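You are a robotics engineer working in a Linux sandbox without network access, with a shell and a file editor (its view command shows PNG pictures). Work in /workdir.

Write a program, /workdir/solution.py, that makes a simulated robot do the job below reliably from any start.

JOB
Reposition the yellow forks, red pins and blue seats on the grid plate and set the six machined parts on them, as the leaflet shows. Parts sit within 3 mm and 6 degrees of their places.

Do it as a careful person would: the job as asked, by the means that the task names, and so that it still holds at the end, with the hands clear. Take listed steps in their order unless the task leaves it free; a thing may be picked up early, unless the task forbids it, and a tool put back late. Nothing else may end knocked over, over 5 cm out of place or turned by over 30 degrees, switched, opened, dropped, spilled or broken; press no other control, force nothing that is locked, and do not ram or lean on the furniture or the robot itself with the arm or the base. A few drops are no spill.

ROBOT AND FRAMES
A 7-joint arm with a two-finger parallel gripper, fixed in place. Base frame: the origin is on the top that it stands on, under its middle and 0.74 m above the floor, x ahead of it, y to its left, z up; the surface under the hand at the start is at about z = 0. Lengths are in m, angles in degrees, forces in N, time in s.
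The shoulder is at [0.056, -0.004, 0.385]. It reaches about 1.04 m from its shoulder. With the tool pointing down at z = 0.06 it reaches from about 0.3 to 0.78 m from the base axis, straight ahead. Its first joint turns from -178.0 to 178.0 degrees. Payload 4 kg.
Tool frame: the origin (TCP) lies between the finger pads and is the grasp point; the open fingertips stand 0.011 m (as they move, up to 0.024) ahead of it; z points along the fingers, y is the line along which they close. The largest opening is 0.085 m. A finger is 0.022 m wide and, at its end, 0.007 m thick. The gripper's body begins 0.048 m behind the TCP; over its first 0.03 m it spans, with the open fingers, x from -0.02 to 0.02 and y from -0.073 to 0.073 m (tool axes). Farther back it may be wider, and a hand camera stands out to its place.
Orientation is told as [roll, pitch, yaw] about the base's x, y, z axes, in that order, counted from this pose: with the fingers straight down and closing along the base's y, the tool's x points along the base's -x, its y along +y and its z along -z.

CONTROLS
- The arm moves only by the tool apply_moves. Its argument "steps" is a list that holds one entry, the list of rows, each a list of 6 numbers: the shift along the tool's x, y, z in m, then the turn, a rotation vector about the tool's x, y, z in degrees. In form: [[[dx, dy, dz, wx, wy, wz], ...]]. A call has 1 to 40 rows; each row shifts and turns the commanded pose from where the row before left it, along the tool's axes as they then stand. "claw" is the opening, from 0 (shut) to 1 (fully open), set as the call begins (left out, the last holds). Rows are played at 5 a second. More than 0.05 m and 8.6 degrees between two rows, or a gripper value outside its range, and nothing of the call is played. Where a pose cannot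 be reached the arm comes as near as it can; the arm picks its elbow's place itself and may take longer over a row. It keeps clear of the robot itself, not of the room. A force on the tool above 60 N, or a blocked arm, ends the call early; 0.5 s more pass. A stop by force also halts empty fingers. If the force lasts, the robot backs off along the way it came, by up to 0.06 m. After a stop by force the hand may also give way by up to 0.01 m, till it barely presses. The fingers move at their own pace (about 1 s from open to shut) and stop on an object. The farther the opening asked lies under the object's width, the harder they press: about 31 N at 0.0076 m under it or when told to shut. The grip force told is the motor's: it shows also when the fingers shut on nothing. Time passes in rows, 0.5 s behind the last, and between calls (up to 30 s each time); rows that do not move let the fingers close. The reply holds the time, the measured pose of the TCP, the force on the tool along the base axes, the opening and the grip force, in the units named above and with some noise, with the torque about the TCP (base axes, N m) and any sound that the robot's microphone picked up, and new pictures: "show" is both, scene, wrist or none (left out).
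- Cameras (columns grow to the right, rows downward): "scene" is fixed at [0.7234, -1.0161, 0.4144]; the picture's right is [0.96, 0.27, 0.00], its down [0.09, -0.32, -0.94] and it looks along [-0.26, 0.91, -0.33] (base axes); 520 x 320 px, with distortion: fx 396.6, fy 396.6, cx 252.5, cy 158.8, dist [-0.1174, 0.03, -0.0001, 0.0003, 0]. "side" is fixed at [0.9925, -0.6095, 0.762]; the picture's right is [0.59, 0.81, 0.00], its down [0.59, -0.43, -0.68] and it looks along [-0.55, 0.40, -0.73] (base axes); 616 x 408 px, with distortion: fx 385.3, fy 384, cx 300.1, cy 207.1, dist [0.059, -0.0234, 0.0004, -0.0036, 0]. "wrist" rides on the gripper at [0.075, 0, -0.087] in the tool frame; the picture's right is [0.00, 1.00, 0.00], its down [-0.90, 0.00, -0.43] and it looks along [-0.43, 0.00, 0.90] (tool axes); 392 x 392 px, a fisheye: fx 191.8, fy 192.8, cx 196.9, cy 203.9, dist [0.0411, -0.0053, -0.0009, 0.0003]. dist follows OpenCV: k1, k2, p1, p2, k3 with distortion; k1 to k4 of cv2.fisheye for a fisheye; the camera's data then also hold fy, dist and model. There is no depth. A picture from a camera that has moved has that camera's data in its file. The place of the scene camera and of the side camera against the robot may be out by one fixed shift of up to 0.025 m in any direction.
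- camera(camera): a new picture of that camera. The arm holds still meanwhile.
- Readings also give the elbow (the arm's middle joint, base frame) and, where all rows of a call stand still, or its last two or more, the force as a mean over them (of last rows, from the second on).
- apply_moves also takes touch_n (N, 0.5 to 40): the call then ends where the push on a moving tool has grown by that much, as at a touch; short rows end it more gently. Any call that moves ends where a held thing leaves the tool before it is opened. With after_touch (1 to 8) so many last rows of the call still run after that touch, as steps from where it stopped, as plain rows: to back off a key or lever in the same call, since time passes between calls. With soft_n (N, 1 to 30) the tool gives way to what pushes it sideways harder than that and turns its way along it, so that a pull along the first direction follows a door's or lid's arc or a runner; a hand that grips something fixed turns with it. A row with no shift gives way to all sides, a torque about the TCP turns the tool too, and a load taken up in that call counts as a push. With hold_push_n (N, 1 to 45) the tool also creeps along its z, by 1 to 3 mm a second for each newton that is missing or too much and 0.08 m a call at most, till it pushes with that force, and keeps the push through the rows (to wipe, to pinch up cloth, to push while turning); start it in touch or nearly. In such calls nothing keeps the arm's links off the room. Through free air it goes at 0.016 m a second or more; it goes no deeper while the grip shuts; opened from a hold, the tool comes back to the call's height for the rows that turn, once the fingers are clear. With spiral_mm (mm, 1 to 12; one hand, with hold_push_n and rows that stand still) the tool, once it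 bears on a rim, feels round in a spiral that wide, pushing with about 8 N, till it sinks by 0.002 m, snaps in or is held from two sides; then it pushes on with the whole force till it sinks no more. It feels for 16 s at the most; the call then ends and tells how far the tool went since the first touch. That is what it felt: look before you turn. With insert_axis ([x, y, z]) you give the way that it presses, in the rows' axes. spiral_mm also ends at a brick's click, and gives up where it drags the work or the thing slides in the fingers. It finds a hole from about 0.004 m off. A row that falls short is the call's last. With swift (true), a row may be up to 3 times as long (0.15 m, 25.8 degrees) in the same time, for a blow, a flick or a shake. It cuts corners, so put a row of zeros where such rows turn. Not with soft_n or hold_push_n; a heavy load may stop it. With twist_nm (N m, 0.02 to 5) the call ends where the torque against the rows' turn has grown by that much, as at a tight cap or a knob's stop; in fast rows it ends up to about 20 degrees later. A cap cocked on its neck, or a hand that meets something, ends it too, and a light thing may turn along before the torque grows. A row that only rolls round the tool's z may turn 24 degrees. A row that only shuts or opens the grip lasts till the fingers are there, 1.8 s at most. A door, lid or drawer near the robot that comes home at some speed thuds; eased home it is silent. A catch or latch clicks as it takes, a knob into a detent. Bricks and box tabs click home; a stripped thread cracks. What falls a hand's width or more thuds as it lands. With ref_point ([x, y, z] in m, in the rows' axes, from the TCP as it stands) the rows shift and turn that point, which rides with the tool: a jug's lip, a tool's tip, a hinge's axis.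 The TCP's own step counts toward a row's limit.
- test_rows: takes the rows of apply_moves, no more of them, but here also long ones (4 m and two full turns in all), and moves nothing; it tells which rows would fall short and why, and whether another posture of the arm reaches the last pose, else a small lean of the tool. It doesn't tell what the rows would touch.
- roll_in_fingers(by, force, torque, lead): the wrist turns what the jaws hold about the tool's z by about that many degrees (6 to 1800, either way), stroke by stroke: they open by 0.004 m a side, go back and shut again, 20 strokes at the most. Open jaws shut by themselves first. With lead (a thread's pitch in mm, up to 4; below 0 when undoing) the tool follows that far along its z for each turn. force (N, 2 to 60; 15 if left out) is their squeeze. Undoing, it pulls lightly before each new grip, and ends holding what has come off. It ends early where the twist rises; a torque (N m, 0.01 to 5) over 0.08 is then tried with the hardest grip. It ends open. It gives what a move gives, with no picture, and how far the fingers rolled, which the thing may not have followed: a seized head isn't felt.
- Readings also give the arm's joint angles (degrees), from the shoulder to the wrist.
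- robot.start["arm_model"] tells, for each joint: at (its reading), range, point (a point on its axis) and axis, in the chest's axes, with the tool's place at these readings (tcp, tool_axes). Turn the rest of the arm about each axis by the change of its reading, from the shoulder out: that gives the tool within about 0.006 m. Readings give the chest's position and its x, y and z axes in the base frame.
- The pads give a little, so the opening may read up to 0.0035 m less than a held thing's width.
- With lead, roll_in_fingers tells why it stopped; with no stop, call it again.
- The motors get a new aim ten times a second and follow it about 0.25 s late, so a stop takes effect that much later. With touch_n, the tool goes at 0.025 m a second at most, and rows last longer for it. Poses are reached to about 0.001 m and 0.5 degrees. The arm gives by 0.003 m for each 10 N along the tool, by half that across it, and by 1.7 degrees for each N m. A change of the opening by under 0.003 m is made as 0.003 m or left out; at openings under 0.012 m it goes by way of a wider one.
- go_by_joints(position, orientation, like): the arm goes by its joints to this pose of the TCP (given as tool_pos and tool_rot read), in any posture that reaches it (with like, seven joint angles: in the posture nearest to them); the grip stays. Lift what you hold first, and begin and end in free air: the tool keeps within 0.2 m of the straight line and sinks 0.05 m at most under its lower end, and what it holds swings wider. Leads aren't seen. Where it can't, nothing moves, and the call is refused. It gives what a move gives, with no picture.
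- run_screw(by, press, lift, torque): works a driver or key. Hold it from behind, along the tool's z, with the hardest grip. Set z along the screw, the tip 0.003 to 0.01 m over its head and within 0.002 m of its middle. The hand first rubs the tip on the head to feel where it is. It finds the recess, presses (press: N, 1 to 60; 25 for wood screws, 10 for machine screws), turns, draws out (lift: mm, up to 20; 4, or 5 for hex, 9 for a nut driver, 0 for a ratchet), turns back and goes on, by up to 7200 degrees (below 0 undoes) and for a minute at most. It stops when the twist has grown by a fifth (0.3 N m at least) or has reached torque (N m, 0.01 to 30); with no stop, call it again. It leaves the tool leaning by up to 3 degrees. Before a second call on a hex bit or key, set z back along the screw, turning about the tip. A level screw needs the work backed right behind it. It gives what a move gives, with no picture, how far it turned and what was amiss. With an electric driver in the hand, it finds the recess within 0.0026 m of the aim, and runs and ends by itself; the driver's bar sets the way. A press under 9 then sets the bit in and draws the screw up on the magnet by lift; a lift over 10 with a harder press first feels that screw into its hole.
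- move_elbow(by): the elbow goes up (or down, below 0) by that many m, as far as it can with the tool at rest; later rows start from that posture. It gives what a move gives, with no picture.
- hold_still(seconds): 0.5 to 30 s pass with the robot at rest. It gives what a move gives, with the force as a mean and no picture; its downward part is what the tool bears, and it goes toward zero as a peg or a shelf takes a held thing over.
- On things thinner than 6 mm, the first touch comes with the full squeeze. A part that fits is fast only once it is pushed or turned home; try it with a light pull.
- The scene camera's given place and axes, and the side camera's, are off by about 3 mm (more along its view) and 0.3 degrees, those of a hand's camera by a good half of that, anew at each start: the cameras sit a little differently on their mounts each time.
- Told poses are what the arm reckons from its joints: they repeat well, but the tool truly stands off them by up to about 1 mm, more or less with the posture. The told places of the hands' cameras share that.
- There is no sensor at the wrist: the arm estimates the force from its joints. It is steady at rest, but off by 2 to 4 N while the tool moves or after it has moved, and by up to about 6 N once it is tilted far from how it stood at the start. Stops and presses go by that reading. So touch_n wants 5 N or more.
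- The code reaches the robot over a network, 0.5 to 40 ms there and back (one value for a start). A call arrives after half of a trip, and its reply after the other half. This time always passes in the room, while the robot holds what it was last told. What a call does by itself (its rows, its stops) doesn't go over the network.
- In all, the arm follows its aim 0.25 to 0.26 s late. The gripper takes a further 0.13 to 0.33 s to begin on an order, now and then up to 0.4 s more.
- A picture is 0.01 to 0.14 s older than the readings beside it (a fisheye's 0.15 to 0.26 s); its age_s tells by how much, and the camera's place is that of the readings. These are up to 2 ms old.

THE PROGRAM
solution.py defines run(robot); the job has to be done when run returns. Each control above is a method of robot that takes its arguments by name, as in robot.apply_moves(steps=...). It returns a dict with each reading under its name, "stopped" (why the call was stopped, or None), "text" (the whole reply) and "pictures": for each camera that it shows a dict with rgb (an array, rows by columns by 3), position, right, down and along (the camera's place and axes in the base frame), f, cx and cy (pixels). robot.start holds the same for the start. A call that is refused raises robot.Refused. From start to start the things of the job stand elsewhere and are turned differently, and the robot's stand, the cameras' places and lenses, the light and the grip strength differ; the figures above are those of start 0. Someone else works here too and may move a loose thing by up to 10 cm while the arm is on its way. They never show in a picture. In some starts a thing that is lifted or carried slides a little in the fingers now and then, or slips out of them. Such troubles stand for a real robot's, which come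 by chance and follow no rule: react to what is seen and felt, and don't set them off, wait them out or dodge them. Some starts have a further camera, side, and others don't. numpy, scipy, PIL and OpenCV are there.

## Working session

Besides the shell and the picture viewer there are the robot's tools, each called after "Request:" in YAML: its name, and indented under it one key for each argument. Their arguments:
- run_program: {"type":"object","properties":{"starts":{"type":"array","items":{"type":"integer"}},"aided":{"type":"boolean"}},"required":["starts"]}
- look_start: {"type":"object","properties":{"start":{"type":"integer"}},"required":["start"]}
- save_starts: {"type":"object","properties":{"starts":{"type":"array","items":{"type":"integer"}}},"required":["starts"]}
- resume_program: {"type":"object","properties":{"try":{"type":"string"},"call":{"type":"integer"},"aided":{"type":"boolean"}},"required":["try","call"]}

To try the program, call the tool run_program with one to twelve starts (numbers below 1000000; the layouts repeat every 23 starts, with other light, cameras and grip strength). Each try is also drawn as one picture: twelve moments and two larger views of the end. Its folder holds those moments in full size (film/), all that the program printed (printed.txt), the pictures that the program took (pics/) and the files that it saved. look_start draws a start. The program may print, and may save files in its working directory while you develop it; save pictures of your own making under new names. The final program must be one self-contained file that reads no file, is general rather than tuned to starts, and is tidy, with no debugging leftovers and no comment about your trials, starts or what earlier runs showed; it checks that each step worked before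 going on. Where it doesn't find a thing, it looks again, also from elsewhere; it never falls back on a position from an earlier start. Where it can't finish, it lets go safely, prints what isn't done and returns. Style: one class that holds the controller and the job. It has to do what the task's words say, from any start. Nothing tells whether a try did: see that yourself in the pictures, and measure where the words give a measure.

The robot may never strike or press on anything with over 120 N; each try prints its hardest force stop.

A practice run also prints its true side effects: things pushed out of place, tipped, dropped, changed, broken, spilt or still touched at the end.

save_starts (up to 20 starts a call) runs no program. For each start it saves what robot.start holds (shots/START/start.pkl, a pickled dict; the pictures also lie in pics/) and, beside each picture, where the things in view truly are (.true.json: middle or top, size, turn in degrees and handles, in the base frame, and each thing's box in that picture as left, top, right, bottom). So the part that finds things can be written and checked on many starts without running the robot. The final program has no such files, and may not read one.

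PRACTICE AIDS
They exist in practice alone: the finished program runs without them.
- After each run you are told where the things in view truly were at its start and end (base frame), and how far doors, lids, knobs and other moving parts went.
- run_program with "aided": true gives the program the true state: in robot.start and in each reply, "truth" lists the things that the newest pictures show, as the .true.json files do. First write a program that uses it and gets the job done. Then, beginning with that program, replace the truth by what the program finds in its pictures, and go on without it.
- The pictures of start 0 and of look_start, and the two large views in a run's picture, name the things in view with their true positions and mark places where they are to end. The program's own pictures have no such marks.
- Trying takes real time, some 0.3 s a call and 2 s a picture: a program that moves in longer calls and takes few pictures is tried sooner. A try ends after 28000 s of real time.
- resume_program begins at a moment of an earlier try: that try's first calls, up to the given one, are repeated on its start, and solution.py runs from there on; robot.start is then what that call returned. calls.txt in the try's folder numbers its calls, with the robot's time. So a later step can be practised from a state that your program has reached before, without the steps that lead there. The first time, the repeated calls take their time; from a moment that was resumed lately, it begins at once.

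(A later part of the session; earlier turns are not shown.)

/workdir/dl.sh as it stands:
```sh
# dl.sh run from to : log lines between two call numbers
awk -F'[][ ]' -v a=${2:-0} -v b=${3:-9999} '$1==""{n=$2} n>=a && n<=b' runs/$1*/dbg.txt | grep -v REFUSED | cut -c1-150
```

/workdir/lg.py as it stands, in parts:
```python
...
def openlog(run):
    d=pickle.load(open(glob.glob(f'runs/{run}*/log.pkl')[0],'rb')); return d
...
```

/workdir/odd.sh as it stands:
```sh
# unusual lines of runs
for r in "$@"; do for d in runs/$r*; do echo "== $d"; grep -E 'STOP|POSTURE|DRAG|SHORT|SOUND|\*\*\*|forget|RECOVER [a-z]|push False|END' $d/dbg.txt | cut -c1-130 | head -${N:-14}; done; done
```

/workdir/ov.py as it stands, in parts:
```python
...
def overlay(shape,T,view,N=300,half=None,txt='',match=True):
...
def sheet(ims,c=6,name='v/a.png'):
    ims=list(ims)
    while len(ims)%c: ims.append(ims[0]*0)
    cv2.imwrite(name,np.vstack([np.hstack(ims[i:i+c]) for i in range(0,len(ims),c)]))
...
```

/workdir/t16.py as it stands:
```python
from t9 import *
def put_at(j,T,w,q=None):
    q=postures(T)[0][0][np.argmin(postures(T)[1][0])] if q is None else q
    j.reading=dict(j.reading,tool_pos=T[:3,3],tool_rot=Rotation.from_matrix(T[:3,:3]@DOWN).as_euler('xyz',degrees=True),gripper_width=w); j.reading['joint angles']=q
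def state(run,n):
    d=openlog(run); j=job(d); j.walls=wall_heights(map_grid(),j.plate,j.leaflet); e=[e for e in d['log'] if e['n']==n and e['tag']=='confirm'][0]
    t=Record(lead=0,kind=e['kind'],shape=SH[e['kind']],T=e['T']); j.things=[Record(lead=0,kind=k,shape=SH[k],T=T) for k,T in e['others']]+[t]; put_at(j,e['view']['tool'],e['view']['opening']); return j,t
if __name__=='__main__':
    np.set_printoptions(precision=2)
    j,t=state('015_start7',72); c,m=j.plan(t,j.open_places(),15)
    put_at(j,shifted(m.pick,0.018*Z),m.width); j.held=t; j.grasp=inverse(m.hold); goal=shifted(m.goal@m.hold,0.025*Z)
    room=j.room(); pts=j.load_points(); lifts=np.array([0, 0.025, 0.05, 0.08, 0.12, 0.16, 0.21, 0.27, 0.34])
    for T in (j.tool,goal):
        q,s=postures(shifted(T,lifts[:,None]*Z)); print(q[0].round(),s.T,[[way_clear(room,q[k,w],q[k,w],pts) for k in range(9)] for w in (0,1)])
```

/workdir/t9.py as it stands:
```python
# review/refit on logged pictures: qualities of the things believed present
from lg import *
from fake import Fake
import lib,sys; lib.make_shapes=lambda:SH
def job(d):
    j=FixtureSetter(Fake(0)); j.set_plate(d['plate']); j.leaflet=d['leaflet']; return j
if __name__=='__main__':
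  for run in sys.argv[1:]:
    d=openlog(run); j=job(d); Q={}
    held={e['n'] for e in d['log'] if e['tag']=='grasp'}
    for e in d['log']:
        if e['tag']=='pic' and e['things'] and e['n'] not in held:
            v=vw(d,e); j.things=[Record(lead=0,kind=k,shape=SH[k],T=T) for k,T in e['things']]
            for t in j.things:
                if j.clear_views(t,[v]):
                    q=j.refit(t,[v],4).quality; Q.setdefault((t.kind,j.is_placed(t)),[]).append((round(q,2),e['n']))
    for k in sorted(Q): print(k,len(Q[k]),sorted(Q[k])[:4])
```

Request:
run_program:
  starts: [46,48,49,51,53,55,60,63,65,66,67,68]
  aided: true

```text
start 46: the program ran to its end; ended at 667 s after 376 calls; force stops 0; side effects: none; picture: runs/023_start46/film.png
truly, at the start (base frame, m): yellow fork middle [0.406, -0.347, 0.018], turned 158.0 degrees; yellow fork middle [0.494, -0.363, 0.018], turned 58.0 degrees; red locating pin middle [0.661, -0.216, 0.031], turned -60.0 degrees; red locating pin middle [0.381, 0.068, 0.012], turned 53.0 degrees; red locating pin middle [0.424, -0.255, 0.024], turned 0.0 degrees; red locating pin middle [0.815, -0.209, 0.024], turned 173.0 degrees; blue seat middle [0.386, 0.125, 0.018], turned 133.0 degrees; blue seat middle [0.687, -0.073, 0.018], turned 69.0 degrees; blue seat middle [0.373, -0.198, 0.019], turned 137.0 degrees; brass shaft middle [0.292, 0.181, 0.012], turned -55.0 degrees; pillow block middle [0.324, 0.038, 0.022], turned 30.0 degrees; black tie bar middle [0.173, -0.025, 0.008], turned -50.0 degrees; brass bush middle [0.755, -0.405, 0.02], turned -8.0 degrees; steel bush middle [0.701, -0.358, 0.02], turned 176.0 degrees; nylon bush middle [0.861, -0.316, 0.02], turned -75.0 degrees
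truly, at the end (base frame, m): yellow fork middle [0.473, 0.015, 0.045], turned -135.0 degrees; yellow fork middle [0.553, -0.064, 0.045], turned 45.0 degrees; red locating pin middle [0.364, -0.088, 0.031], turned -57.0 degrees; red locating pin middle [0.534, -0.173, 0.031], turned 49.0 degrees; red locating pin middle [0.406, -0.13, 0.031], turned -149.0 degrees; red locating pin middle [0.449, -0.173, 0.031], turned 84.0 degrees; blue seat middle [0.661, -0.132, 0.025], turned 83.0 degrees; blue seat middle [0.746, -0.216, 0.025], turned -8.0 degrees; blue seat middle [0.661, -0.216, 0.025], turned -82.0 degrees; brass shaft middle [0.513, -0.025, 0.066], turned 135.0 degrees; pillow block middle [0.385, -0.109, 0.058], turned 134.0 degrees; black tie bar middle [0.492, -0.173, 0.044], turned 0.0 degrees; brass bush middle [0.661, -0.132, 0.052], turned -22.0 degrees; steel bush middle [0.662, -0.215, 0.052], turned 175.0 degrees; nylon bush middle [0.747, -0.215, 0.052], turned -105.0 degrees; leaflet middle [0.785, 0.049, 0.133], turned -49.0 degrees
Trying again: the fork slipped.
All is in place.

start 48: the program ran to its end; ended at 934 s after 546 calls; force stops 0; side effects: none; picture: runs/023_start48/film.png
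truly, at the start (base frame, m): yellow fork middle [0.108, 0.408, 0.018], turned 108.0 degrees; yellow fork middle [0.3, 0.191, 0.045], turned -180.0 degrees; red locating pin middle [0.448, 0.027, 0.024], turned -89.0 degrees; red locating pin middle [0.715, 0.156, 0.024], turned -82.0 degrees; red locating pin middle [0.568, 0.018, 0.024], turned -18.0 degrees; red locating pin middle [0.521, 0.421, 0.024], turned -92.0 degrees; blue seat middle [0.453, 0.326, 0.019], turned 1.0 degrees; blue seat middle [0.689, 0.012, 0.019], turned 34.0 degrees; blue seat middle [0.359, 0.313, 0.018], turned 129.0 degrees; brass shaft middle [0.794, 0.055, 0.012], turned 102.0 degrees; pillow block middle [0.821, 0.178, 0.022], turned -159.0 degrees; black tie bar middle [0.784, 0.318, 0.008], turned -44.0 degrees; brass bush middle [0.054, 0.376, 0.02], turned -37.0 degrees; steel bush middle [0.202, 0.176, 0.02], turned -148.0 degrees; nylon bush middle [0.203, 0.093, 0.02], turned -161.0 degrees; leaflet middle [0.537, -0.128, 0.133], turned -177.0 degrees
truly, at the end (base frame, m): yellow fork middle [0.626, 0.105, 0.045], turned 90.0 degrees; yellow fork middle [0.514, 0.105, 0.045], turned -90.0 degrees; red locating pin middle [0.63, 0.255, 0.031], turned 5.0 degrees; red locating pin middle [0.51, 0.255, 0.031], turned -83.0 degrees; red locating pin middle [0.57, 0.255, 0.031], turned -98.0 degrees; red locating pin middle [0.45, 0.195, 0.031], turned -63.0 degrees; blue seat middle [0.39, 0.075, 0.025], turned -161.0 degrees; blue seat middle [0.33, 0.134, 0.025], turned -56.0 degrees; blue seat middle [0.27, 0.075, 0.025], turned 51.0 degrees; brass shaft middle [0.794, 0.055, 0.012], turned 102.0 degrees; pillow block middle [0.6, 0.255, 0.058], turned -179.0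 degrees; black tie bar middle [0.444, 0.366, 0.011], turned -29.0 degrees; brass bush middle [0.054, 0.376, 0.02], turned -37.0 degrees; steel bush middle [0.202, 0.176, 0.02], turned -148.0 degrees; nylon bush middle [0.203, 0.093, 0.02], turned -161.0 degrees
Trying again: the seat slipped.
Trying again: the tie bar slipped.
Stopping: the tie bar would not go on.
Not done: tie bar at C1-D2, shaft at A3-C4, brass bush at E4, steel bush at F3, nylon bush at G4

start 49: the program ran to its end; ended at 783 s after 469 calls; force stops 0; side effects: none; picture: runs/023_start49/film.png
truly, at the start (base frame, m): yellow fork middle [0.221, 0.468, 0.018], turned 121.0 degrees; yellow fork middle [0.25, 0.241, 0.045], turned -180.0 degrees; red locating pin middle [0.168, 0.238, 0.024], turned -73.0 degrees; red locating pin middle [0.503, 0.078, 0.024], turned -12.0 degrees; red locating pin middle [0.466, 0.45, 0.024], turned 91.0 degrees; red locating pin middle [0.132, 0.393, 0.012], turned -56.0 degrees; blue seat middle [0.618, 0.446, 0.018], turned 2.0 degrees; blue seat middle [0.364, 0.379, 0.019], turned -2.0 degrees; blue seat middle [0.339, 0.069, 0.018], turned -19.0 degrees; brass shaft middle [0.82, 0.078, 0.012], turned 90.0 degrees; pillow block middle [0.7, 0.499, 0.022], turned -106.0 degrees; black tie bar middle [0.743, 0.208, 0.008], turned 166.0 degrees; brass bush middle [0.221, 0.376, 0.02], turned -17.0 degrees; steel bush middle [0.117, 0.431, 0.02], turned 7.0 degrees; nylon bush middle [0.098, 0.271, 0.02], turned -164.0 degrees; leaflet middle [0.369, -0.087, 0.133], turned 179.0 degrees
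truly, at the end (base frame, m): yellow fork middle [0.576, 0.155, 0.045], turned 90.0 degrees; yellow fork middle [0.464, 0.155, 0.045], turned -90.0 degrees; red locating pin middle [0.58, 0.305, 0.031], turned 92.0 degrees; red locating pin middle [0.46, 0.305, 0.031], turned -100.0 degrees; red locating pin middle [0.4, 0.245, 0.031], turned 123.0 degrees; red locating pin middle [0.52, 0.305, 0.031], turned 101.0 degrees; blue seat middle [0.22, 0.125, 0.025], turned -74.0 degrees; blue seat middle [0.28, 0.185, 0.025], turned 72.0 degrees; blue seat middle [0.34, 0.125, 0.025], turned -47.0 degrees; brass shaft middle [0.518, 0.155, 0.066], turned -180.0 degrees; pillow block middle [0.55, 0.305, 0.058], turned 179.0 degrees; black tie bar middle [0.43, 0.275, 0.044], turned 45.0 degrees; brass bush middle [0.34, 0.126, 0.052], turned -90.0 degrees; steel bush middle [0.28, 0.184, 0.052], turned 10.0 degrees; nylon bush middle [0.221, 0.126, 0.052], turned 167.0 degrees; leaflet middle [0.369, -0.087, 0.133], turned 179.0 degrees
Trying again: the pillow block slipped.
Trying again: the tie bar slipped.
Trying again: the shaft slipped.
All is in place.

start 51: the program ran to its end; ended at 805 s after 427 calls; force stops 0; side effects: none; picture: runs/023_start51/film.png
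truly, at the start (base frame, m): yellow fork middle [0.823, 0.212, 0.018], turned -77.0 degrees; yellow fork middle [0.714, 0.136, 0.028], turned 19.0 degrees; red locating pin middle [0.263, 0.513, 0.024], turned -46.0 degrees; red locating pin middle [0.225, 0.171, 0.012], turned -90.0 degrees; red locating pin middle [0.378, 0.104, 0.012], turned 0.0 degrees; red locating pin middle [0.264, 0.225, 0.024], turned 42.0 degrees; blue seat middle [0.606, 0.432, 0.018], turned 33.0 degrees; blue seat middle [0.366, 0.051, 0.018], turned 54.0 degrees; blue seat middle [0.462, 0.449, 0.019], turned -2.0 degrees; brass shaft middle [0.075, 0.261, 0.012], turned 1.0 degrees; pillow block middle [0.187, 0.533, 0.022], turned -71.0 degrees; black tie bar middle [0.262, 0.003, 0.008], turned 143.0 degrees; brass bush middle [0.515, 0.146, 0.02], turned -161.0 degrees; steel bush middle [0.826, 0.33, 0.02], turned 16.0 degrees; nylon bush middle [0.855, 0.128, 0.02], turned 168.0 degrees
truly, at the end (base frame, m): yellow fork middle [0.324, 0.346, 0.045], turned -90.0 degrees; yellow fork middle [0.436, 0.346, 0.045], turned 90.0 degrees; red locating pin middle [0.5, 0.255, 0.031], turned -79.0 degrees; red locating pin middle [0.38, 0.196, 0.031], turned -153.0 degrees; red locating pin middle [0.32, 0.196, 0.031], turned -124.0 degrees; red locating pin middle [0.44, 0.195, 0.031], turned 30.0 degrees; blue seat middle [0.56, 0.375, 0.025], turned -54.0 degrees; blue seat middle [0.68, 0.375, 0.025], turned -77.0 degrees; blue seat middle [0.62, 0.315, 0.025], turned -170.0 degrees; brass shaft middle [0.38, 0.346, 0.066], turned 0.0 degrees; pillow block middle [0.351, 0.196, 0.058], turned 180.0 degrees; black tie bar middle [0.47, 0.226, 0.044], turned -135.0 degrees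; brass bush middle [0.561, 0.375, 0.052], turned -164.0 degrees; steel bush middle [0.62, 0.315, 0.052], turned -27.0 degrees; nylon bush middle [0.68, 0.374, 0.052], turned -174.0 degrees; leaflet middle [0.519, 0.6, 0.133], turned -4.0 degrees
Trying again: the brass bush slipped.
All is in place.

start 53: the program ran to its end; ended at 688 s after 398 calls; force stops 0; side effects: none; picture: runs/023_start53/film.png
truly, at the start (base frame, m): yellow fork middle [0.364, 0.214, 0.018], turned 176.0 degrees; yellow fork middle [0.431, 0.064, 0.045], turned -135.0 degrees; red locating pin middle [0.662, 0.053, 0.024], turned -62.0 degrees; red locating pin middle [0.628, 0.451, 0.024], turned 179.0 degrees; red locating pin middle [0.475, 0.275, 0.024], turned 11.0 degrees; red locating pin middle [0.349, 0.145, 0.012], turned -33.0 degrees; blue seat middle [0.825, 0.19, 0.019], turned 47.0 degrees; blue seat middle [0.561, 0.373, 0.018], turned 67.0 degrees; blue seat middle [0.258, 0.163, 0.018], turned -52.0 degrees; brass shaft middle [0.826, 0.402, 0.012], turned 151.0 degrees; pillow block middle [0.457, 0.378, 0.022], turned -54.0 degrees; black tie bar middle [0.548, 0.49, 0.008], turned 174.0 degrees; brass bush middle [0.325, -0.054, 0.02], turned -131.0 degrees; steel bush middle [0.317, 0.038, 0.02], turned -129.0 degrees; nylon bush middle [0.226, -0.02, 0.02], turned -108.0 degrees
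truly, at the end (base frame, m): yellow fork middle [0.643, 0.155, 0.045], turned -45.0 degrees; yellow fork middle [0.722, 0.234, 0.045], turned 135.0 degrees; red locating pin middle [0.577, 0.301, 0.031], turned -154.0 degrees; red locating pin middle [0.619, 0.343, 0.031], turned 60.0 degrees; red locating pin middle [0.534, 0.258, 0.031], turned 116.0 degrees; red locating pin middle [0.534, 0.173, 0.031], turned 109.0 degrees; blue seat middle [0.491, -0.039, 0.025], turned -56.0 degrees; blue seat middle [0.492, 0.046, 0.025], turned 107.0 degrees; blue seat middle [0.576, 0.046, 0.025], turned 157.0 degrees; brass shaft middle [0.683, 0.195, 0.066], turned -135.0 degrees; pillow block middle [0.599, 0.322, 0.058], turned 45.0 degrees; black tie bar middle [0.535, 0.215, 0.044], turned 90.0 degrees; brass bush middle [0.576, 0.046, 0.052], turned 124.0 degrees; steel bush middle [0.492, 0.045, 0.052], turned 126.0 degrees; nylon bush middle [0.491, -0.039, 0.052], turned 116.0 degrees; leaflet middle [0.734, -0.076, 0.133], turned -136.0 degrees
Trying again: the shaft slipped.
All is in place.

start 55: the program ran to its end; ended at 623 s after 361 calls; force stops 0; side effects: none; picture: runs/023_start55/film.png
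truly, at the start (base frame, m): yellow fork middle [0.75, 0.199, 0.045], turned 0.0 degrees; yellow fork middle [0.98, 0.1, 0.018], turned -56.0 degrees; red locating pin middle [0.311, 0.239, 0.024], turned -14.0 degrees; red locating pin middle [0.316, 0.158, 0.024], turned 7.0 degrees; red locating pin middle [0.532, 0.114, 0.012], turned 175.0 degrees; red locating pin middle [0.643, 0.124, 0.024], turned 92.0 degrees; blue seat middle [0.578, 0.429, 0.018], turned 40.0 degrees; blue seat middle [0.196, 0.391, 0.018], turned -12.0 degrees; blue seat middle [0.738, 0.446, 0.019], turned 6.0 degrees; brass shaft middle [0.218, 0.256, 0.012], turned -168.0 degrees; pillow block middle [0.299, 0.384, 0.022], turned -145.0 degrees; black tie bar middle [0.577, 0.049, 0.008], turned -61.0 degrees; brass bush middle [0.785, 0.046, 0.02], turned 150.0 degrees; steel bush middle [0.671, 0.075, 0.02], turned 81.0 degrees; nylon bush middle [0.855, 0.204, 0.02], turned 170.0 degrees
truly, at the end (base frame, m): yellow fork middle [0.536, 0.346, 0.045], turned 90.0 degrees; yellow fork middle [0.424, 0.345, 0.045], turned -90.0 degrees; red locating pin middle [0.48, 0.195, 0.031], turned -11.0 degrees; red locating pin middle [0.42, 0.196, 0.031], turned -24.0 degrees; red locating pin middle [0.54, 0.195, 0.031], turned -94.0 degrees; red locating pin middle [0.6, 0.255, 0.031], turned 28.0 degrees; blue seat middle [0.78, 0.376, 0.025], turned -22.0 degrees; blue seat middle [0.659, 0.375, 0.025], turned 49.0 degrees; blue seat middle [0.72, 0.315, 0.025], turned -35.0 degrees; brass shaft middle [0.48, 0.345, 0.066], turned 180.0 degrees; pillow block middle [0.45, 0.196, 0.058], turned 180.0 degrees; black tie bar middle [0.571, 0.225, 0.044], turned -135.0 degrees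; brass bush middle [0.659, 0.375, 0.052], turned 84.0 degrees; steel bush middle [0.72, 0.315, 0.052], turned 83.0 degrees; nylon bush middle [0.781, 0.376, 0.052], turned 169.0 degrees; leaflet middle [0.726, 0.591, 0.133], turned -2.0 degrees
All is in place.

start 60: the program ran to its end; ended at 530 s after 321 calls; force stops 0; side effects: none; picture: runs/023_start60/film.png
truly, at the start (base frame, m): yellow fork middle [0.3, 0.301, 0.045], turned 180.0 degrees; yellow fork middle [0.3, 0.241, 0.045], turned 180.0 degrees; red locating pin middle [0.644, 0.045, 0.024], turned 18.0 degrees; red locating pin middle [0.45, 0.185, 0.031], turned 180.0 degrees; red locating pin middle [0.465, 0.39, 0.024], turned -93.0 degrees; red locating pin middle [0.091, 0.347, 0.024], turned 95.0 degrees; blue seat middle [0.584, 0.374, 0.019], turned 4.0 degrees; blue seat middle [0.728, 0.122, 0.018], turned -93.0 degrees; blue seat middle [0.406, 0.396, 0.018], turned -11.0 degrees; brass shaft middle [0.712, 0.286, 0.012], turned 100.0 degrees; pillow block middle [0.905, 0.307, 0.022], turned 157.0 degrees; black tie bar middle [0.886, 0.101, 0.008], turned -161.0 degrees; brass bush middle [0.208, 0.286, 0.02], turned 47.0 degrees; steel bush middle [0.143, 0.208, 0.02], turned 141.0 degrees; nylon bush middle [0.321, 0.428, 0.02], turned -99.0 degrees; leaflet middle [0.358, -0.098, 0.133], turned 176.0 degrees
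truly, at the end (base frame, m): yellow fork middle [0.514, 0.155, 0.045], turned -90.0 degrees; yellow fork middle [0.626, 0.155, 0.045], turned 90.0 degrees; red locating pin middle [0.511, 0.305, 0.031], turned 77.0 degrees; red locating pin middle [0.63, 0.305, 0.031], turned -90.0 degrees; red locating pin middle [0.451, 0.245, 0.031], turned -78.0 degrees; red locating pin middle [0.571, 0.305, 0.031], turned 97.0 degrees; blue seat middle [0.39, 0.125, 0.025], turned 156.0 degrees; blue seat middle [0.33, 0.185, 0.025], turned -106.0 degrees; blue seat middle [0.27, 0.125, 0.025], turned -61.0 degrees; brass shaft middle [0.57, 0.155, 0.066], turned 0.0 degrees; pillow block middle [0.601, 0.305, 0.058], turned -180.0 degrees; black tie bar middle [0.481, 0.275, 0.044], turned -135.0 degrees; brass bush middle [0.39, 0.124, 0.052], turned 105.0 degrees; steel bush middle [0.329, 0.185, 0.052], turned 96.0 degrees; nylon bush middle [0.269, 0.124, 0.052], turned -82.0 degrees; leaflet middle [0.358, -0.098, 0.133], turned 176.0 degrees
All is in place.

start 63: the program ran to its end; ended at 1918 s after 968 calls; force stops 0; side effects: none; picture: runs/023_start63/film.png
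truly, at the start (base frame, m): yellow fork middle [0.661, 0.143, 0.029], turned 0.0 degrees; yellow fork middle [0.578, 0.116, 0.018], turned -77.0 degrees; red locating pin middle [0.537, 0.472, 0.012], turned 0.0 degrees; red locating pin middle [0.446, 0.07, 0.024], turned -55.0 degrees; red locating pin middle [0.429, 0.137, 0.024], turned 126.0 degrees; red locating pin middle [0.243, 0.292, 0.012], turned 100.0 degrees; blue seat middle [0.335, 0.445, 0.019], turned 174.0 degrees; blue seat middle [0.221, 0.472, 0.018], turned -50.0 degrees; blue seat middle [0.672, 0.436, 0.018], turned -160.0 degrees; brass shaft middle [0.068, 0.281, 0.012], turned -48.0 degrees; pillow block middle [0.323, 0.007, 0.022], turned -6.0 degrees; black tie bar middle [0.196, 0.275, 0.008], turned -113.0 degrees; brass bush middle [0.786, 0.195, 0.02], turned 29.0 degrees; steel bush middle [0.83, 0.31, 0.02], turned -6.0 degrees; nylon bush middle [0.793, 0.027, 0.02], turned -114.0 degrees; leaflet middle [0.59, 0.589, 0.133], turned -5.0 degrees
truly, at the end (base frame, m): yellow fork middle [0.436, 0.345, 0.045], turned 90.0 degrees; yellow fork middle [0.324, 0.345, 0.045], turned -90.0 degrees; red locating pin middle [0.32, 0.195, 0.031], turned 169.0 degrees; red locating pin middle [0.38, 0.195, 0.031], turned -24.0 degrees; red locating pin middle [0.44, 0.196, 0.031], turned 67.0 degrees; red locating pin middle [0.5, 0.255, 0.031], turned 130.0 degrees; blue seat middle [0.68, 0.375, 0.025], turned 140.0 degrees; blue seat middle [0.559, 0.375, 0.025], turned -97.0 degrees; blue seat middle [0.619, 0.315, 0.025], turned -41.0 degrees; brass shaft middle [0.379, 0.346, 0.066], turned -180.0 degrees; pillow block middle [0.349, 0.196, 0.058], turned 0.0 degrees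; black tie bar middle [0.47, 0.226, 0.044], turned -135.0 degrees; brass bush middle [0.56, 0.375, 0.052], turned 9.0 degrees; steel bush middle [0.62, 0.315, 0.052], turned 16.0 degrees; nylon bush middle [0.68, 0.375, 0.052], turned -71.0 degrees; leaflet middle [0.59, 0.589, 0.133], turned -5.0 degrees
Trying again: the pin slipped.
Trying again: the pin slipped.
Trying again: the seat slipped.
Trying again: the seat slipped.
Trying again: the seat did not go onto its place.
Trying again: the grip on the steel bush failed.
All is in place.

start 65: the program ran to its end; ended at 564 s after 334 calls; force stops 0; side effects: none; picture: runs/023_start65/film.png
truly, at the start (base frame, m): yellow fork middle [0.606, 0.032, 0.018], turned -143.0 degrees; yellow fork middle [0.7, 0.209, 0.045], turned 0.0 degrees; red locating pin middle [0.294, 0.058, 0.024], turned 33.0 degrees; red locating pin middle [0.313, 0.14, 0.024], turned -72.0 degrees; red locating pin middle [0.625, -0.06, 0.012], turned 168.0 degrees; red locating pin middle [0.884, 0.214, 0.024], turned 17.0 degrees; blue seat middle [0.42, 0.083, 0.018], turned 60.0 degrees; blue seat middle [0.37, 0.401, 0.019], turned 178.0 degrees; blue seat middle [0.291, 0.255, 0.019], turned 91.0 degrees; brass shaft middle [0.093, 0.331, 0.012], turned 91.0 degrees; pillow block middle [0.406, 0.013, 0.022], turned 16.0 degrees; black tie bar middle [0.218, 0.294, 0.008], turned 120.0 degrees; brass bush middle [0.784, 0.202, 0.02], turned 135.0 degrees; steel bush middle [0.744, -0.039, 0.02], turned 135.0 degrees; nylon bush middle [0.753, 0.096, 0.02], turned -167.0 degrees; leaflet middle [0.664, 0.476, 0.133], turned 2.0 degrees
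truly, at the end (base frame, m): yellow fork middle [0.374, 0.295, 0.045], turned -90.0 degrees; yellow fork middle [0.486, 0.295, 0.045], turned 90.0 degrees; red locating pin middle [0.37, 0.145, 0.031], turned -7.0 degrees; red locating pin middle [0.43, 0.145, 0.031], turned -55.0 degrees; red locating pin middle [0.55, 0.205, 0.031], turned -24.0 degrees; red locating pin middle [0.49, 0.145, 0.031], turned -14.0 degrees; blue seat middle [0.61, 0.325, 0.025], turned 65.0 degrees; blue seat middle [0.67, 0.265, 0.025], turned 129.0 degrees; blue seat middle [0.73, 0.325, 0.025], turned -4.0 degrees; brass shaft middle [0.43, 0.295, 0.066], turned 0.0 degrees; pillow block middle [0.4, 0.145, 0.058], turned 0.0 degrees; black tie bar middle [0.52, 0.175, 0.044], turned 45.0 degrees; brass bush middle [0.61, 0.326, 0.052], turned 135.0 degrees; steel bush middle [0.669, 0.265, 0.052], turned 132.0 degrees; nylon bush middle [0.731, 0.325, 0.052], turned -165.0 degrees; leaflet middle [0.664, 0.476, 0.133], turned 2.0 degrees
Trying again: the fork slipped.
All is in place.

start 66: the program ran to its end; ended at 710 s after 407 calls; force stops 0; side effects: none; picture: runs/023_start66/film.png
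truly, at the start (base frame, m): yellow fork middle [0.448, 0.479, 0.018], turned -37.0 degrees; yellow fork middle [0.074, 0.362, 0.018], turned 13.0 degrees; red locating pin middle [0.602, 0.057, 0.024], turned -172.0 degrees; red locating pin middle [0.604, 0.414, 0.024], turned -174.0 degrees; red locating pin middle [0.528, 0.04, 0.012], turned -4.0 degrees; red locating pin middle [0.224, 0.365, 0.024], turned -99.0 degrees; blue seat middle [0.745, 0.259, 0.018], turned 74.0 degrees; blue seat middle [0.282, 0.363, 0.018], turned -176.0 degrees; blue seat middle [0.602, 0.386, 0.019], turned -177.0 degrees; brass shaft middle [0.698, 0.117, 0.012], turned -118.0 degrees; pillow block middle [0.853, 0.173, 0.022], turned -17.0 degrees; black tie bar middle [0.779, 0.339, 0.008], turned 12.0 degrees; brass bush middle [0.507, 0.391, 0.02], turned -5.0 degrees; steel bush middle [0.164, 0.088, 0.02], turned 144.0 degrees; nylon bush middle [0.304, 0.046, 0.02], turned 148.0 degrees
truly, at the end (base frame, m): yellow fork middle [0.514, 0.155, 0.045], turned -90.0 degrees; yellow fork middle [0.626, 0.154, 0.045], turned 90.0 degrees; red locating pin middle [0.571, 0.305, 0.031], turned -147.0 degrees; red locating pin middle [0.63, 0.305, 0.031], turned 96.0 degrees; red locating pin middle [0.45, 0.245, 0.031], turned -67.0 degrees; red locating pin middle [0.51, 0.305, 0.031], turned 140.0 degrees; blue seat middle [0.27, 0.125, 0.025], turned -3.0 degrees; blue seat middle [0.33, 0.185, 0.025], turned 168.0 degrees; blue seat middle [0.39, 0.125, 0.025], turned 40.0 degrees; brass shaft middle [0.569, 0.154, 0.066], turned 180.0 degrees; pillow block middle [0.601, 0.305, 0.058], turned 1.0 degrees; black tie bar middle [0.481, 0.276, 0.044], turned 45.0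 degrees; brass bush middle [0.391, 0.126, 0.052], turned 42.0 degrees; steel bush middle [0.329, 0.185, 0.052], turned -94.0 degrees; nylon bush middle [0.271, 0.126, 0.052], turned -135.0 degrees; leaflet middle [0.58, -0.087, 0.133], turned 177.0 degrees
Trying again: the pin slipped.
Trying again: the pin slipped.
All is in place.

start 67: the program ran to its end; ended at 657 s after 385 calls; force stops 0; side effects: none; picture: runs/023_start67/film.png
truly, at the start (base frame, m): yellow fork middle [0.399, 0.363, 0.011], turned 174.0 degrees; yellow fork middle [0.35, 0.191, 0.045], turned 180.0 degrees; red locating pin middle [0.732, 0.072, 0.024], turned -100.0 degrees; red locating pin middle [0.261, 0.25, 0.024], turned -155.0 degrees; red locating pin middle [0.633, 0.332, 0.024], turned -128.0 degrees; red locating pin middle [0.695, -0.019, 0.012], turned 10.0 degrees; blue seat middle [0.76, 0.168, 0.019], turned -84.0 degrees; blue seat middle [0.953, 0.261, 0.018], turned 89.0 degrees; blue seat middle [0.55, 0.327, 0.019], turned 0.0 degrees; brass shaft middle [0.903, 0.012, 0.012], turned 54.0 degrees; pillow block middle [0.859, 0.313, 0.022], turned 111.0 degrees; black tie bar middle [0.772, -0.033, 0.008], turned 11.0 degrees; brass bush middle [0.266, 0.126, 0.02], turned -106.0 degrees; steel bush middle [0.547, 0.015, 0.02], turned 59.0 degrees; nylon bush middle [0.322, 0.398, 0.02], turned 69.0 degrees
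truly, at the end (base frame, m): yellow fork middle [0.676, 0.105, 0.045], turned 90.0 degrees; yellow fork middle [0.564, 0.104, 0.045], turned -90.0 degrees; red locating pin middle [0.68, 0.254, 0.031], turned -85.0 degrees; red locating pin middle [0.62, 0.255, 0.031], turned 10.0 degrees; red locating pin middle [0.56, 0.255, 0.031], turned -140.0 degrees; red locating pin middle [0.5, 0.195, 0.031], turned 63.0 degrees; blue seat middle [0.38, 0.135, 0.025], turned 102.0 degrees; blue seat middle [0.44, 0.075, 0.025], turned -1.0 degrees; blue seat middle [0.321, 0.075, 0.025], turned -125.0 degrees; brass shaft middle [0.618, 0.104, 0.066], turned -180.0 degrees; pillow block middle [0.65, 0.254, 0.058], turned 179.0 degrees; black tie bar middle [0.529, 0.225, 0.044], turned -135.0 degrees; brass bush middle [0.44, 0.076, 0.052], turned -45.0 degrees; steel bush middle [0.379, 0.135, 0.052], turned 14.0 degrees; nylon bush middle [0.32, 0.075, 0.052], turned 68.0 degrees; leaflet middle [0.467, -0.148, 0.133], turned 175.0 degrees
Trying again: the tie bar slipped.
Trying again: the tie bar slipped.
All is in place.

start 68: the program ran to its end; ended at 764 s after 425 calls; force stops 0; side effects: none; picture: runs/023_start68/film.png
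truly, at the start (base frame, m): yellow fork middle [0.25, 0.301, 0.045], turned -180.0 degrees; yellow fork middle [0.454, 0.422, 0.018], turned -14.0 degrees; red locating pin middle [0.268, 0.421, 0.024], turned -93.0 degrees; red locating pin middle [0.416, 0.46, 0.024], turned -22.0 degrees; red locating pin middle [0.266, 0.463, 0.024], turned -91.0 degrees; red locating pin middle [0.328, 0.396, 0.012], turned 2.0 degrees; blue seat middle [0.363, 0.052, 0.019], turned -180.0 degrees; blue seat middle [0.519, 0.044, 0.019], turned -177.0 degrees; blue seat middle [0.625, 0.071, 0.018], turned 58.0 degrees; brass shaft middle [0.703, 0.385, 0.012], turned -164.0 degrees; pillow block middle [0.653, 0.27, 0.022], turned 87.0 degrees; black tie bar middle [0.781, 0.251, 0.008], turned 56.0 degrees; brass bush middle [0.197, 0.438, 0.02], turned 172.0 degrees; steel bush middle [-0.003, 0.275, 0.02], turned 113.0 degrees; nylon bush middle [0.135, 0.204, 0.02], turned 162.0 degrees
truly, at the end (base frame, m): yellow fork middle [0.576, 0.155, 0.045], turned 90.0 degrees; yellow fork middle [0.464, 0.155, 0.045], turned -90.0 degrees; red locating pin middle [0.46, 0.305, 0.031], turned -98.0 degrees; red locating pin middle [0.58, 0.305, 0.031], turned -51.0 degrees; red locating pin middle [0.52, 0.305, 0.031], turned -164.0 degrees; red locating pin middle [0.4, 0.245, 0.031], turned 117.0 degrees; blue seat middle [0.28, 0.185, 0.025], turned 47.0 degrees; blue seat middle [0.34, 0.125, 0.025], turned -20.0 degrees; blue seat middle [0.22, 0.125, 0.025], turned 128.0 degrees; brass shaft middle [0.521, 0.156, 0.066], turned 180.0 degrees; pillow block middle [0.551, 0.305, 0.058], turned -180.0 degrees; black tie bar middle [0.429, 0.274, 0.044], turned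 45.0 degrees; brass bush middle [0.34, 0.126, 0.052], turned -39.0 degrees; steel bush middle [0.28, 0.184, 0.052], turned 95.0 degrees; nylon bush middle [0.22, 0.124, 0.052], turned 128.0 degrees; leaflet middle [0.448, -0.087, 0.133], turned -179.0 degrees
Trying again: the fork slipped.
Trying again: the seat slipped.
All is in place.
```

```bash
cd /workdir && grep -n "tie bar slipped" runs/023_start48/dbg.txt; tail -75 runs/023_start48/dbg.txt | grep -v REFUSED | cut -c1-140 | head -48; echo; N=30 sh odd.sh 023_start63; grep -c REFUSED runs/023_*/dbg.txt | tr '\n' ' '
```

```text
81:*** Trying again: the tie bar slipped.
[345 t597] forget tie bar [711.9 325.2  10.9]
[345 t597] SEARCH ['tie bar']
[353 t608] searched; missing []
[353 t608] DRAG tie bar [711.  324.4  10.9]
[359 t622] dragged
[359 t622] forget tie bar [711.  324.4  10.9]
[359 t622] SEARCH ['tie bar']
[365 t628] searched; missing []
[365 t628] forget tie bar [686.8 345.8  10.9]
[365 t628] SEARCH ['tie bar']
[373 t640] searched; missing []
[373 t640] DRAG tie bar [686.5 347.   10.9]
[381 t660] dragged
[381 t660] forget tie bar [686.5 347.   10.9]
[381 t660] SEARCH ['tie bar']
[389 t669] searched; missing []
[389 t669] forget tie bar [653.6 350.4  10.9]
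[389 t669] SEARCH ['tie bar']
[397 t681] searched; missing []
[397 t681] DRAG tie bar [653.6 350.5  10.9]
[405 t699] dragged
[405 t699] forget tie bar [653.6 350.5  10.9]
[405 t699] SEARCH ['tie bar']
[411 t706] searched; missing []
[411 t706] forget tie bar [632.6 373.   10.9]
[411 t706] SEARCH ['tie bar']
[419 t719] searched; missing []
[419 t719] DRAG tie bar [633.5 373.5  10.9]
[427 t737] dragged
[427 t737] forget tie bar [633.5 373.5  10.9]
[427 t737] SEARCH ['tie bar']
[435 t746] searched; missing []
[435 t746] forget tie bar [593.1 361.6  10.9]
[435 t746] SEARCH ['tie bar']
[443 t759] searched; missing []
[443 t759] DRAG tie bar [593.6 361.4  10.9]
[451 t778] dragged
[451 t778] forget tie bar [593.6 361.4  10.9]
[451 t778] SEARCH ['tie bar']
[457 t785] searched; missing []
[457 t785] forget tie bar [568.4 376.8  10.9]
[457 t785] SEARCH ['tie bar']
[465 t798] searched; missing []
[465 t798] DRAG tie bar [568.4 376.4  10.9]
[473 t814] dragged
[473 t814] forget tie bar [568.4 376.4  10.9]
[473 t814] SEARCH ['tie bar']
[479 t822] searched; missing []

== runs/023_start63
*** Trying again: the pin slipped.
[100 t210] RECOVER pin 0.0195
[101 t212] forget pin [579.8   9.   11.8]
[102 t212] STOP apply_moves stopped in row 3: the held thing left the tool; the commanded pose is now the measured one
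[161 t319] STOP go_by_joints the held thing left the tool; the commanded pose is now the measured one
[161 t319] POSTURE [  -1.3   56.7  -14.6   75.3 -136.3  -60.   -74.1] [  5.5  61.9  -0.5  95.  -24.3 -57.8 -67.1]
*** Trying again: the pin slipped.
[161 t323] RECOVER pin 0.0
[162 t325] forget pin [582.8  10.3  11.8]
[251 t469] STOP apply_moves stopped in row 5: it sank and bears again, or is held from two sides; the commanded pose i
[265 t499] STOP go_by_joints the held thing left the tool; the commanded pose is now the measured one
*** Trying again: the seat slipped.
[265 t505] RECOVER seat 0.0216
[266 t506] forget seat [672.8 436.8  -0.3]
[320 t620] forget seat [618.2 314.4   6.7]
[331 t637] STOP apply_moves stopped in row 2: the held thing left the tool; the commanded pose is now the measured one
*** Trying again: the seat slipped.
[331 t638] RECOVER seat 0.0019
[332 t640] forget seat [222.6 472.8  -0.3]
[464 t862] push False 21.3s [-0.8  0.1 11.2] F [-1.3  2.4  4. ]
[474 t873] forget steel bush [620.7 314.6  29.1]
[478 t878] forget seat [620.8 314.8   7.3]
[548 t1033] push False 20.5s [-0.4 -0.8 13.6] F [-0.6 -2.6  8.3]
[555 t1057] push False 20.9s [ 1.7  0.3 12.6] F [-0.7  2.   6. ]
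[562 t1081] push False 20.7s [-6.3 -0.6 12.8] F [-1.7 -1.5  9.9]
[569 t1104] push False 20.2s [-7.6 -1.1 15.2] F [ 0.6 -2.4  8.9]
*** Trying again: the seat did not go onto its place.
[569 t1104] RECOVER seat 0.0376
[650 t1252] forget steel bush [549.1 330.3  58.6]
*** Trying again: the grip on the steel bush failed.
runs/023_start46/dbg.txt:4 runs/023_start48/dbg.txt:6 runs/023_start49/dbg.txt:10 runs/023_start51/dbg.txt:3 runs/023_start53/dbg.txt:4 runs/023_start55/dbg.txt:3 runs/023_start60/dbg.txt:1 runs/023_start63/dbg.txt:3 runs/023_start65/dbg.txt:8 runs/023_start66/dbg.txt:2 runs/023_start67/dbg.txt:5 runs/023_start68/dbg.txt:7 
```

```bash
cd /workdir && sh dl.sh 023_start63 255 660 | cut -c1-135
```

```text
[255 t480] confirm seat q 0.67 moved 0.7 1.3 err [ 0.9 -0.3  0.1] tilt 0/0 PLACED 
[259 t491] confirm seat q 0.77 moved 1.1 4.3 err [ 0.8  0.8 -0.4] tilt 0/0  
[259 t491] PICK seat [672.8 436.8  -0.3] tilt 15 w 38 open 47 -> ['E4'] tilt 15
[265 t499] STOP go_by_joints the held thing left the tool; the commanded pose is now the measured one
*** Trying again: the seat slipped.
[265 t505] RECOVER seat 0.0216
[266 t506] forget seat [672.8 436.8  -0.3]
[268 t509] SEARCH ['seat']
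[274 t516] searched; missing []
[278 t527] confirm seat q 0.77 moved 0.7 3.8 err [ 1.6 -0.8 -0.5] tilt 180/180  
[278 t527] PICK seat [527.6 473.2  35.4] tilt 45 w 38 open 47 -> bench tilt 45
[292 t551] lowered [506.1  25.9  25.3] [0.4 0.8 1.2]
[293 t551] confirm seat q 0.90 moved 5.7 0.4 err [-1.5  0.5 -0.1] tilt 90/90  
[297 t561] confirm seat q 0.79 moved 2.8 1.1 err [ 1.  -0.8 -0.1] tilt 90/90  
[297 t561] PICK seat [516.4  12.4  18.9] tilt 45 w 38 open 47 -> ['F3'] tilt 45
[307 t579] grasp w 36.8 [ 3.1  0.4 13.4] [0.1 2.2 0.1] err [-5.6 -1.4 -3.6] tilt 2/29
[309 t581] grasp w 36.8 [-0.5  0.2  1.1] [0.  1.2 0. ] err [-5.3  0.7 -4.7] tilt 1/27
[312 t602] push True 21.3s [-3.8  1.5  1.6] F [-0.9 -2.6  7.5]
[316 t606] confirm seat q 0.51 moved 3.4 2.8 err [ -6.8   1.4 -11.4] tilt 0/45  
[320 t620] confirm seat q 0.26 moved 2.7 1.5 err [ -4.2   1.8 -10.9] tilt 0/45 PLACED 
[320 t620] forget seat [618.2 314.4   6.7]
[320 t620] SEARCH ['seat']
[322 t623] searched; missing []
[326 t630] confirm seat q 0.81 moved 0.3 1.1 err [ 1.6  0.8 -0.5] tilt 0/0  
[326 t630] PICK seat [222.6 472.8  -0.3] tilt 0 w 38 open 47 -> ['E4'] tilt 0
[331 t637] STOP apply_moves stopped in row 2: the held thing left the tool; the commanded pose is now the measured one
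*** Trying again: the seat slipped.
[331 t638] RECOVER seat 0.0019
[332 t640] forget seat [222.6 472.8  -0.3]
[334 t643] SEARCH ['seat']
[340 t650] searched; missing []
[344 t663] confirm seat q 0.75 moved 0.4 0.1 err [ 1.1  0.5 -0.1] tilt 90/90  
[344 t663] PICK seat [235.6 481.8  18.9] tilt 0 w 38 open 47 -> bench tilt 0
[355 t685] lowered [639.7  36.3  29.8] [ 0.3 -0.4  0.9]
[356 t685] confirm seat q 0.68 moved 1.4 0.6 err [ 0.9 -0.2 -0.1] tilt 90/90  
[360 t694] confirm seat q 0.75 moved 1.7 0.4 err [ 2.2 -1.3 -0.1] tilt 90/90  
[360 t694] PICK seat [657.8  17.   18.9] tilt 45 w 38 open 47 -> ['E4'] tilt 45
[370 t713] grasp w 37.6 [ 0.   0.6 -0.8] [0.1 0.2 0.1] err [ 0.7 -0.6  0.4] tilt 0/0
[372 t716] push True 3.3s [ 0.7  0.4 -0.3] F [-2.2 -2.5  4.1]
[376 t720] confirm seat q 0.77 moved 0.4 0.2 err [ 0.9 -1.1  0.1] tilt 0/0 PLACED 
[380 t730] confirm pillow block q 0.69 moved 1.2 0.3 err [-0.6 -0.7 -0.1] tilt 0/0  
[380 t730] PICK pillow block [322.4   6.3  -0.3] tilt 15 w 32 open 42 -> ['A1', 'B1'] tilt 15
[388 t740] grasp w 32.0 [-0.1  0.5 -0.3] [ 0.2 -0.2  0.1] err [-0.7 -1.1  0.5] tilt 0/0
[390 t745] push True 4.2s [-0.9  0.4  0.1] F [ 0.3 -1.4  4.1]
[394 t748] confirm pillow block q 0.79 moved 1.6 0.3 err [ 1.6 -0.8  0.1] tilt 0/0 PLACED 
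[398 t754] confirm tie bar q 0.63 moved 0.9 0.2 err [ 0.7 -0.1 -0.5] tilt 0/0  
[398 t754] PICK tie bar [196.7 274.9  -0. ] tilt 15 w 22 open 31 -> ['C1', 'D2'] tilt 15
[406 t764] grasp w 22.1 [-0.2  0.6  0.7] [-0.   0.1  0. ] err [-0.3 -1.4 -0.5] tilt 180/0
[408 t768] push True 4.0s [ 0.1 -0.1 -0.4] F [-1.4 -2.7  4.3]
[412 t771] confirm tie bar q 0.82 moved 0.6 0.5 err [ 0.7 -1.  -0.5] tilt 180/0 PLACED 
[416 t779] confirm shaft q 0.71 moved 0.2 0.0 err [0.7 0.4 0. ] tilt 0/0  
[416 t779] PICK shaft [ 68.7 281.4  12. ] tilt 22 w 28 open 37 -> ['A3', 'C4'] tilt 23
[425 t791] grasp w 27.5 [ 0.5  0.3 -0.4] [0.  0.1 0.4] err [ 0.6 -0.7 -0. ] tilt 180/0
[427 t796] push True 4.4s [-0.1 -0.2  1.4] F [-2.  -2.4  1.9]
[431 t800] confirm shaft q 0.54 moved 1.8 10.3 err [ 1.2 -0.1 -0.2] tilt 170/11 PLACED 
[435 t805] confirm brass bush q 0.75 moved 0.6 2.5 err [ 0.9 -0.7 -0.7] tilt 0/0  
[435 t805] PICK brass bush [786.9 194.3  -0. ] tilt 7 w 34 open 44 -> ['E4'] tilt 8
[443 t817] grasp w 33.3 [-0.4  0.6 -0. ] [ 0.2 -0.4 -0. ] err [ 1.1 -1.2  0.4] tilt 1/0
[445 t820] push True 3.4s [0.4 1.  1.3] F [-2.4 -2.1  4.9]
[449 t824] confirm brass bush q 0.83 moved 0.9 0.2 err [ 0.9 -0.1 -0. ] tilt 0/0 PLACED 
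[453 t829] confirm steel bush q 0.55 moved 0.6 0.0 err [ 1.  -1.3 -0.7] tilt 0/0  
[453 t829] PICK steel bush [831.  308.7  -0. ] tilt 23 w 34 open 44 -> ['F3'] tilt 23
[461 t841] grasp w 33.6 [0.2 0.5 0.6] [ 0.1 -0.1  0. ] err [ 1.  -0.8  0.1] tilt 0/0
[464 t862] push False 21.3s [-0.8  0.1 11.2] F [-1.3  2.4  4. ]
[466 t864] grasp w 32.3 [-6.6  0.1 16.8] [-0.1  1.6 -0.1] err [ -0.6  -1.  -34.2] tilt 1/11
[468 t866] grasp w 32.3 [-1.7  0.3  3.5] [-0.4 -0.1 -0.1] err [ -0.7  -0.8 -38.4] tilt 1/10
[470 t870] push True 3.3s [ 0.4 -0.  -3.3] F [-0.6  0.  -1.2]
[474 t873] confirm steel bush q 0.28 moved 3.6 0.3 err [26.8 -3.2 15. ] tilt 0/92 PLACED 
[474 t873] forget steel bush [620.7 314.6  29.1]
[474 t873] SEARCH ['steel bush']
[478 t878] forget seat [620.8 314.8   7.3]
[514 t951] searched; missing ['steel bush']
[516 t958] confirm seat q 0.48 moved 1.3 1.1 err [-11.1  -0.3   0.9] tilt 90/90  lead 0.27
[518 t961] confirm seat q 0.62 moved 0.8 0.3 err [-11.8   0.1   0.9] tilt 90/90  
[518 t961] PICK seat [591.3 317.5  38.9] tilt 0 w 38 open 47 -> bench tilt 0
[529 t986] lowered [640.   36.   28.6] [ 0.4 -0.1  3.3]
[530 t986] confirm seat q 0.76 moved 11.0 179.6 err [ 0.7 -1.  -0.1] tilt 90/90  lead 0.14
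[532 t989] confirm seat q 0.70 moved 0.7 0.8 err [ 1.  -1.6 -0.1] tilt 90/90  
[536 t996] confirm seat q 0.78 moved 2.0 0.3 err [ 0.   0.2 -0.1] tilt 90/90  
[536 t996] PICK seat [621.4  51.8  18.9] tilt 30 w 38 open 47 -> ['F3'] tilt 60
[545 t1013] grasp w 37.6 [-0.3  0.5  0.4] [0.  0.1 0.1] err [ 2.  -1.4  0.3] tilt 0/0
[548 t1033] push False 20.5s [-0.4 -0.8 13.6] F [-0.6 -2.6  8.3]
[550 t1035] grasp w 37.6 [-0.1  0.1 -0.2] [ 0.  -0.1  0.1] err [ 1.9 -0.6 -0.5] tilt 0/0
[552 t1036] grasp w 37.6 [-0.5  0.3  0.2] [0.1 0.  0.2] err [ 1.6 -1.  -1.1] tilt 0/1
[555 t1057] push False 20.9s [ 1.7  0.3 12.6] F [-0.7  2.   6. ]
[557 t1059] grasp w 37.6 [ 0.6 -0.3 -0.2] [ 0.1 -0.   0.1] err [ 1.4 -0.8 -0.1] tilt 0/1
[559 t1060] grasp w 37.6 [-0.3 -0.  -0.1] [-0.2  0.  -0.3] err [ 1.4 -1.6 -0.7] tilt 0/1
[562 t1081] push False 20.7s [-6.3 -0.6 12.8] F [-1.7 -1.5  9.9]
[564 t1083] grasp w 37.6 [-0.2  0.2  0.1] [ 0.  -0.1  0. ] err [ 1.1 -1.3 -1. ] tilt 0/1
[566 t1084] grasp w 37.6 [ 0.2 -0.1  0.1] [ 0.1 -0.1  0.1] err [ 2.  -1.  -0.6] tilt 0/1
[569 t1104] push False 20.2s [-7.6 -1.1 15.2] F [ 0.6 -2.4  8.9]
*** Trying again: the seat did not go onto its place.
[569 t1104] RECOVER seat 0.0376
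[578 t1119] lowered [490.2  29.7  55.3] [  0.8   0.6 -19.6]
[579 t1119] confirm seat q 0.70 moved 0.9 3.5 err [ 0.5 -1.8 -0.5] tilt 0/0  
[583 t1127] confirm seat q 0.85 moved 0.5 1.3 err [ 0.2 -1.5 -0.5] tilt 0/0  
[583 t1127] PICK seat [497.2  36.5  -0.3] tilt 0 w 38 open 47 -> ['F3'] tilt 0
[591 t1143] grasp w 37.6 [-0.5  0.6  0.1] [ 0.  -0.2  0. ] err [ 1.8 -0.1 -0.1] tilt 0/0
[593 t1146] push True 3.4s [0.7 0.6 0.9] F [-1.3 -2.4  5.4]
[597 t1150] confirm seat q 0.77 moved 1.1 0.3 err [ 1.8 -1.2  0.1] tilt 0/0 PLACED 
[597 t1150] SEARCH ['steel bush']
[634 t1218] searched; missing ['steel bush']
[634 t1218] SEARCH ['steel bush']
[641 t1232] searched; missing []
[645 t1244] confirm steel bush q 0.66 moved 1.3 2.1 err [ 0.1 -1.7 -0.7] tilt 180/180  
[645 t1244] PICK steel bush [549.1 330.3  58.6] tilt 38 w 28 open 38 -> bench tilt 59
[650 t1252] forget steel bush [549.1 330.3  58.6]
[650 t1252] SEARCH ['steel bush']
```

```bash
cd /workdir && export OMP_NUM_THREADS=1 OPENBLAS_NUM_THREADS=1 && cat > t38.py <<'E'
# t38.py run n... : whole pictures (any tag) with the believed thing drawn in
from t16 import *
import sys
d=openlog(sys.argv[1]); ims=[]
for n in sys.argv[2:]:
    whole=n.endswith('w'); n=int(n.rstrip('w'))
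    es=[e for e in d['log'] if e['n']==n]; e=([e for e in es if e['tag']!='pic'] or es)[0]; v=vw(d,e)
    if whole or e['T'] is None:
        im=(255*(v.rgb[...,::-1]/255.)**0.75).astype(np.uint8).copy(); cv2.putText(im,str(n),(3,14),0,0.5,(255,255,255),1); ims.append(im)
    else: ims.append(overlay(SH[e['kind']],e['T'],v,392,txt='%d %s'%(n,e['tag'])))
sheet(ims,min(4,len(ims)))
E
rm -f v/a.png; python3 t38.py 023_start63 297 307 316 320 322w 461w 545w 552w
```

```text
(no output)
```

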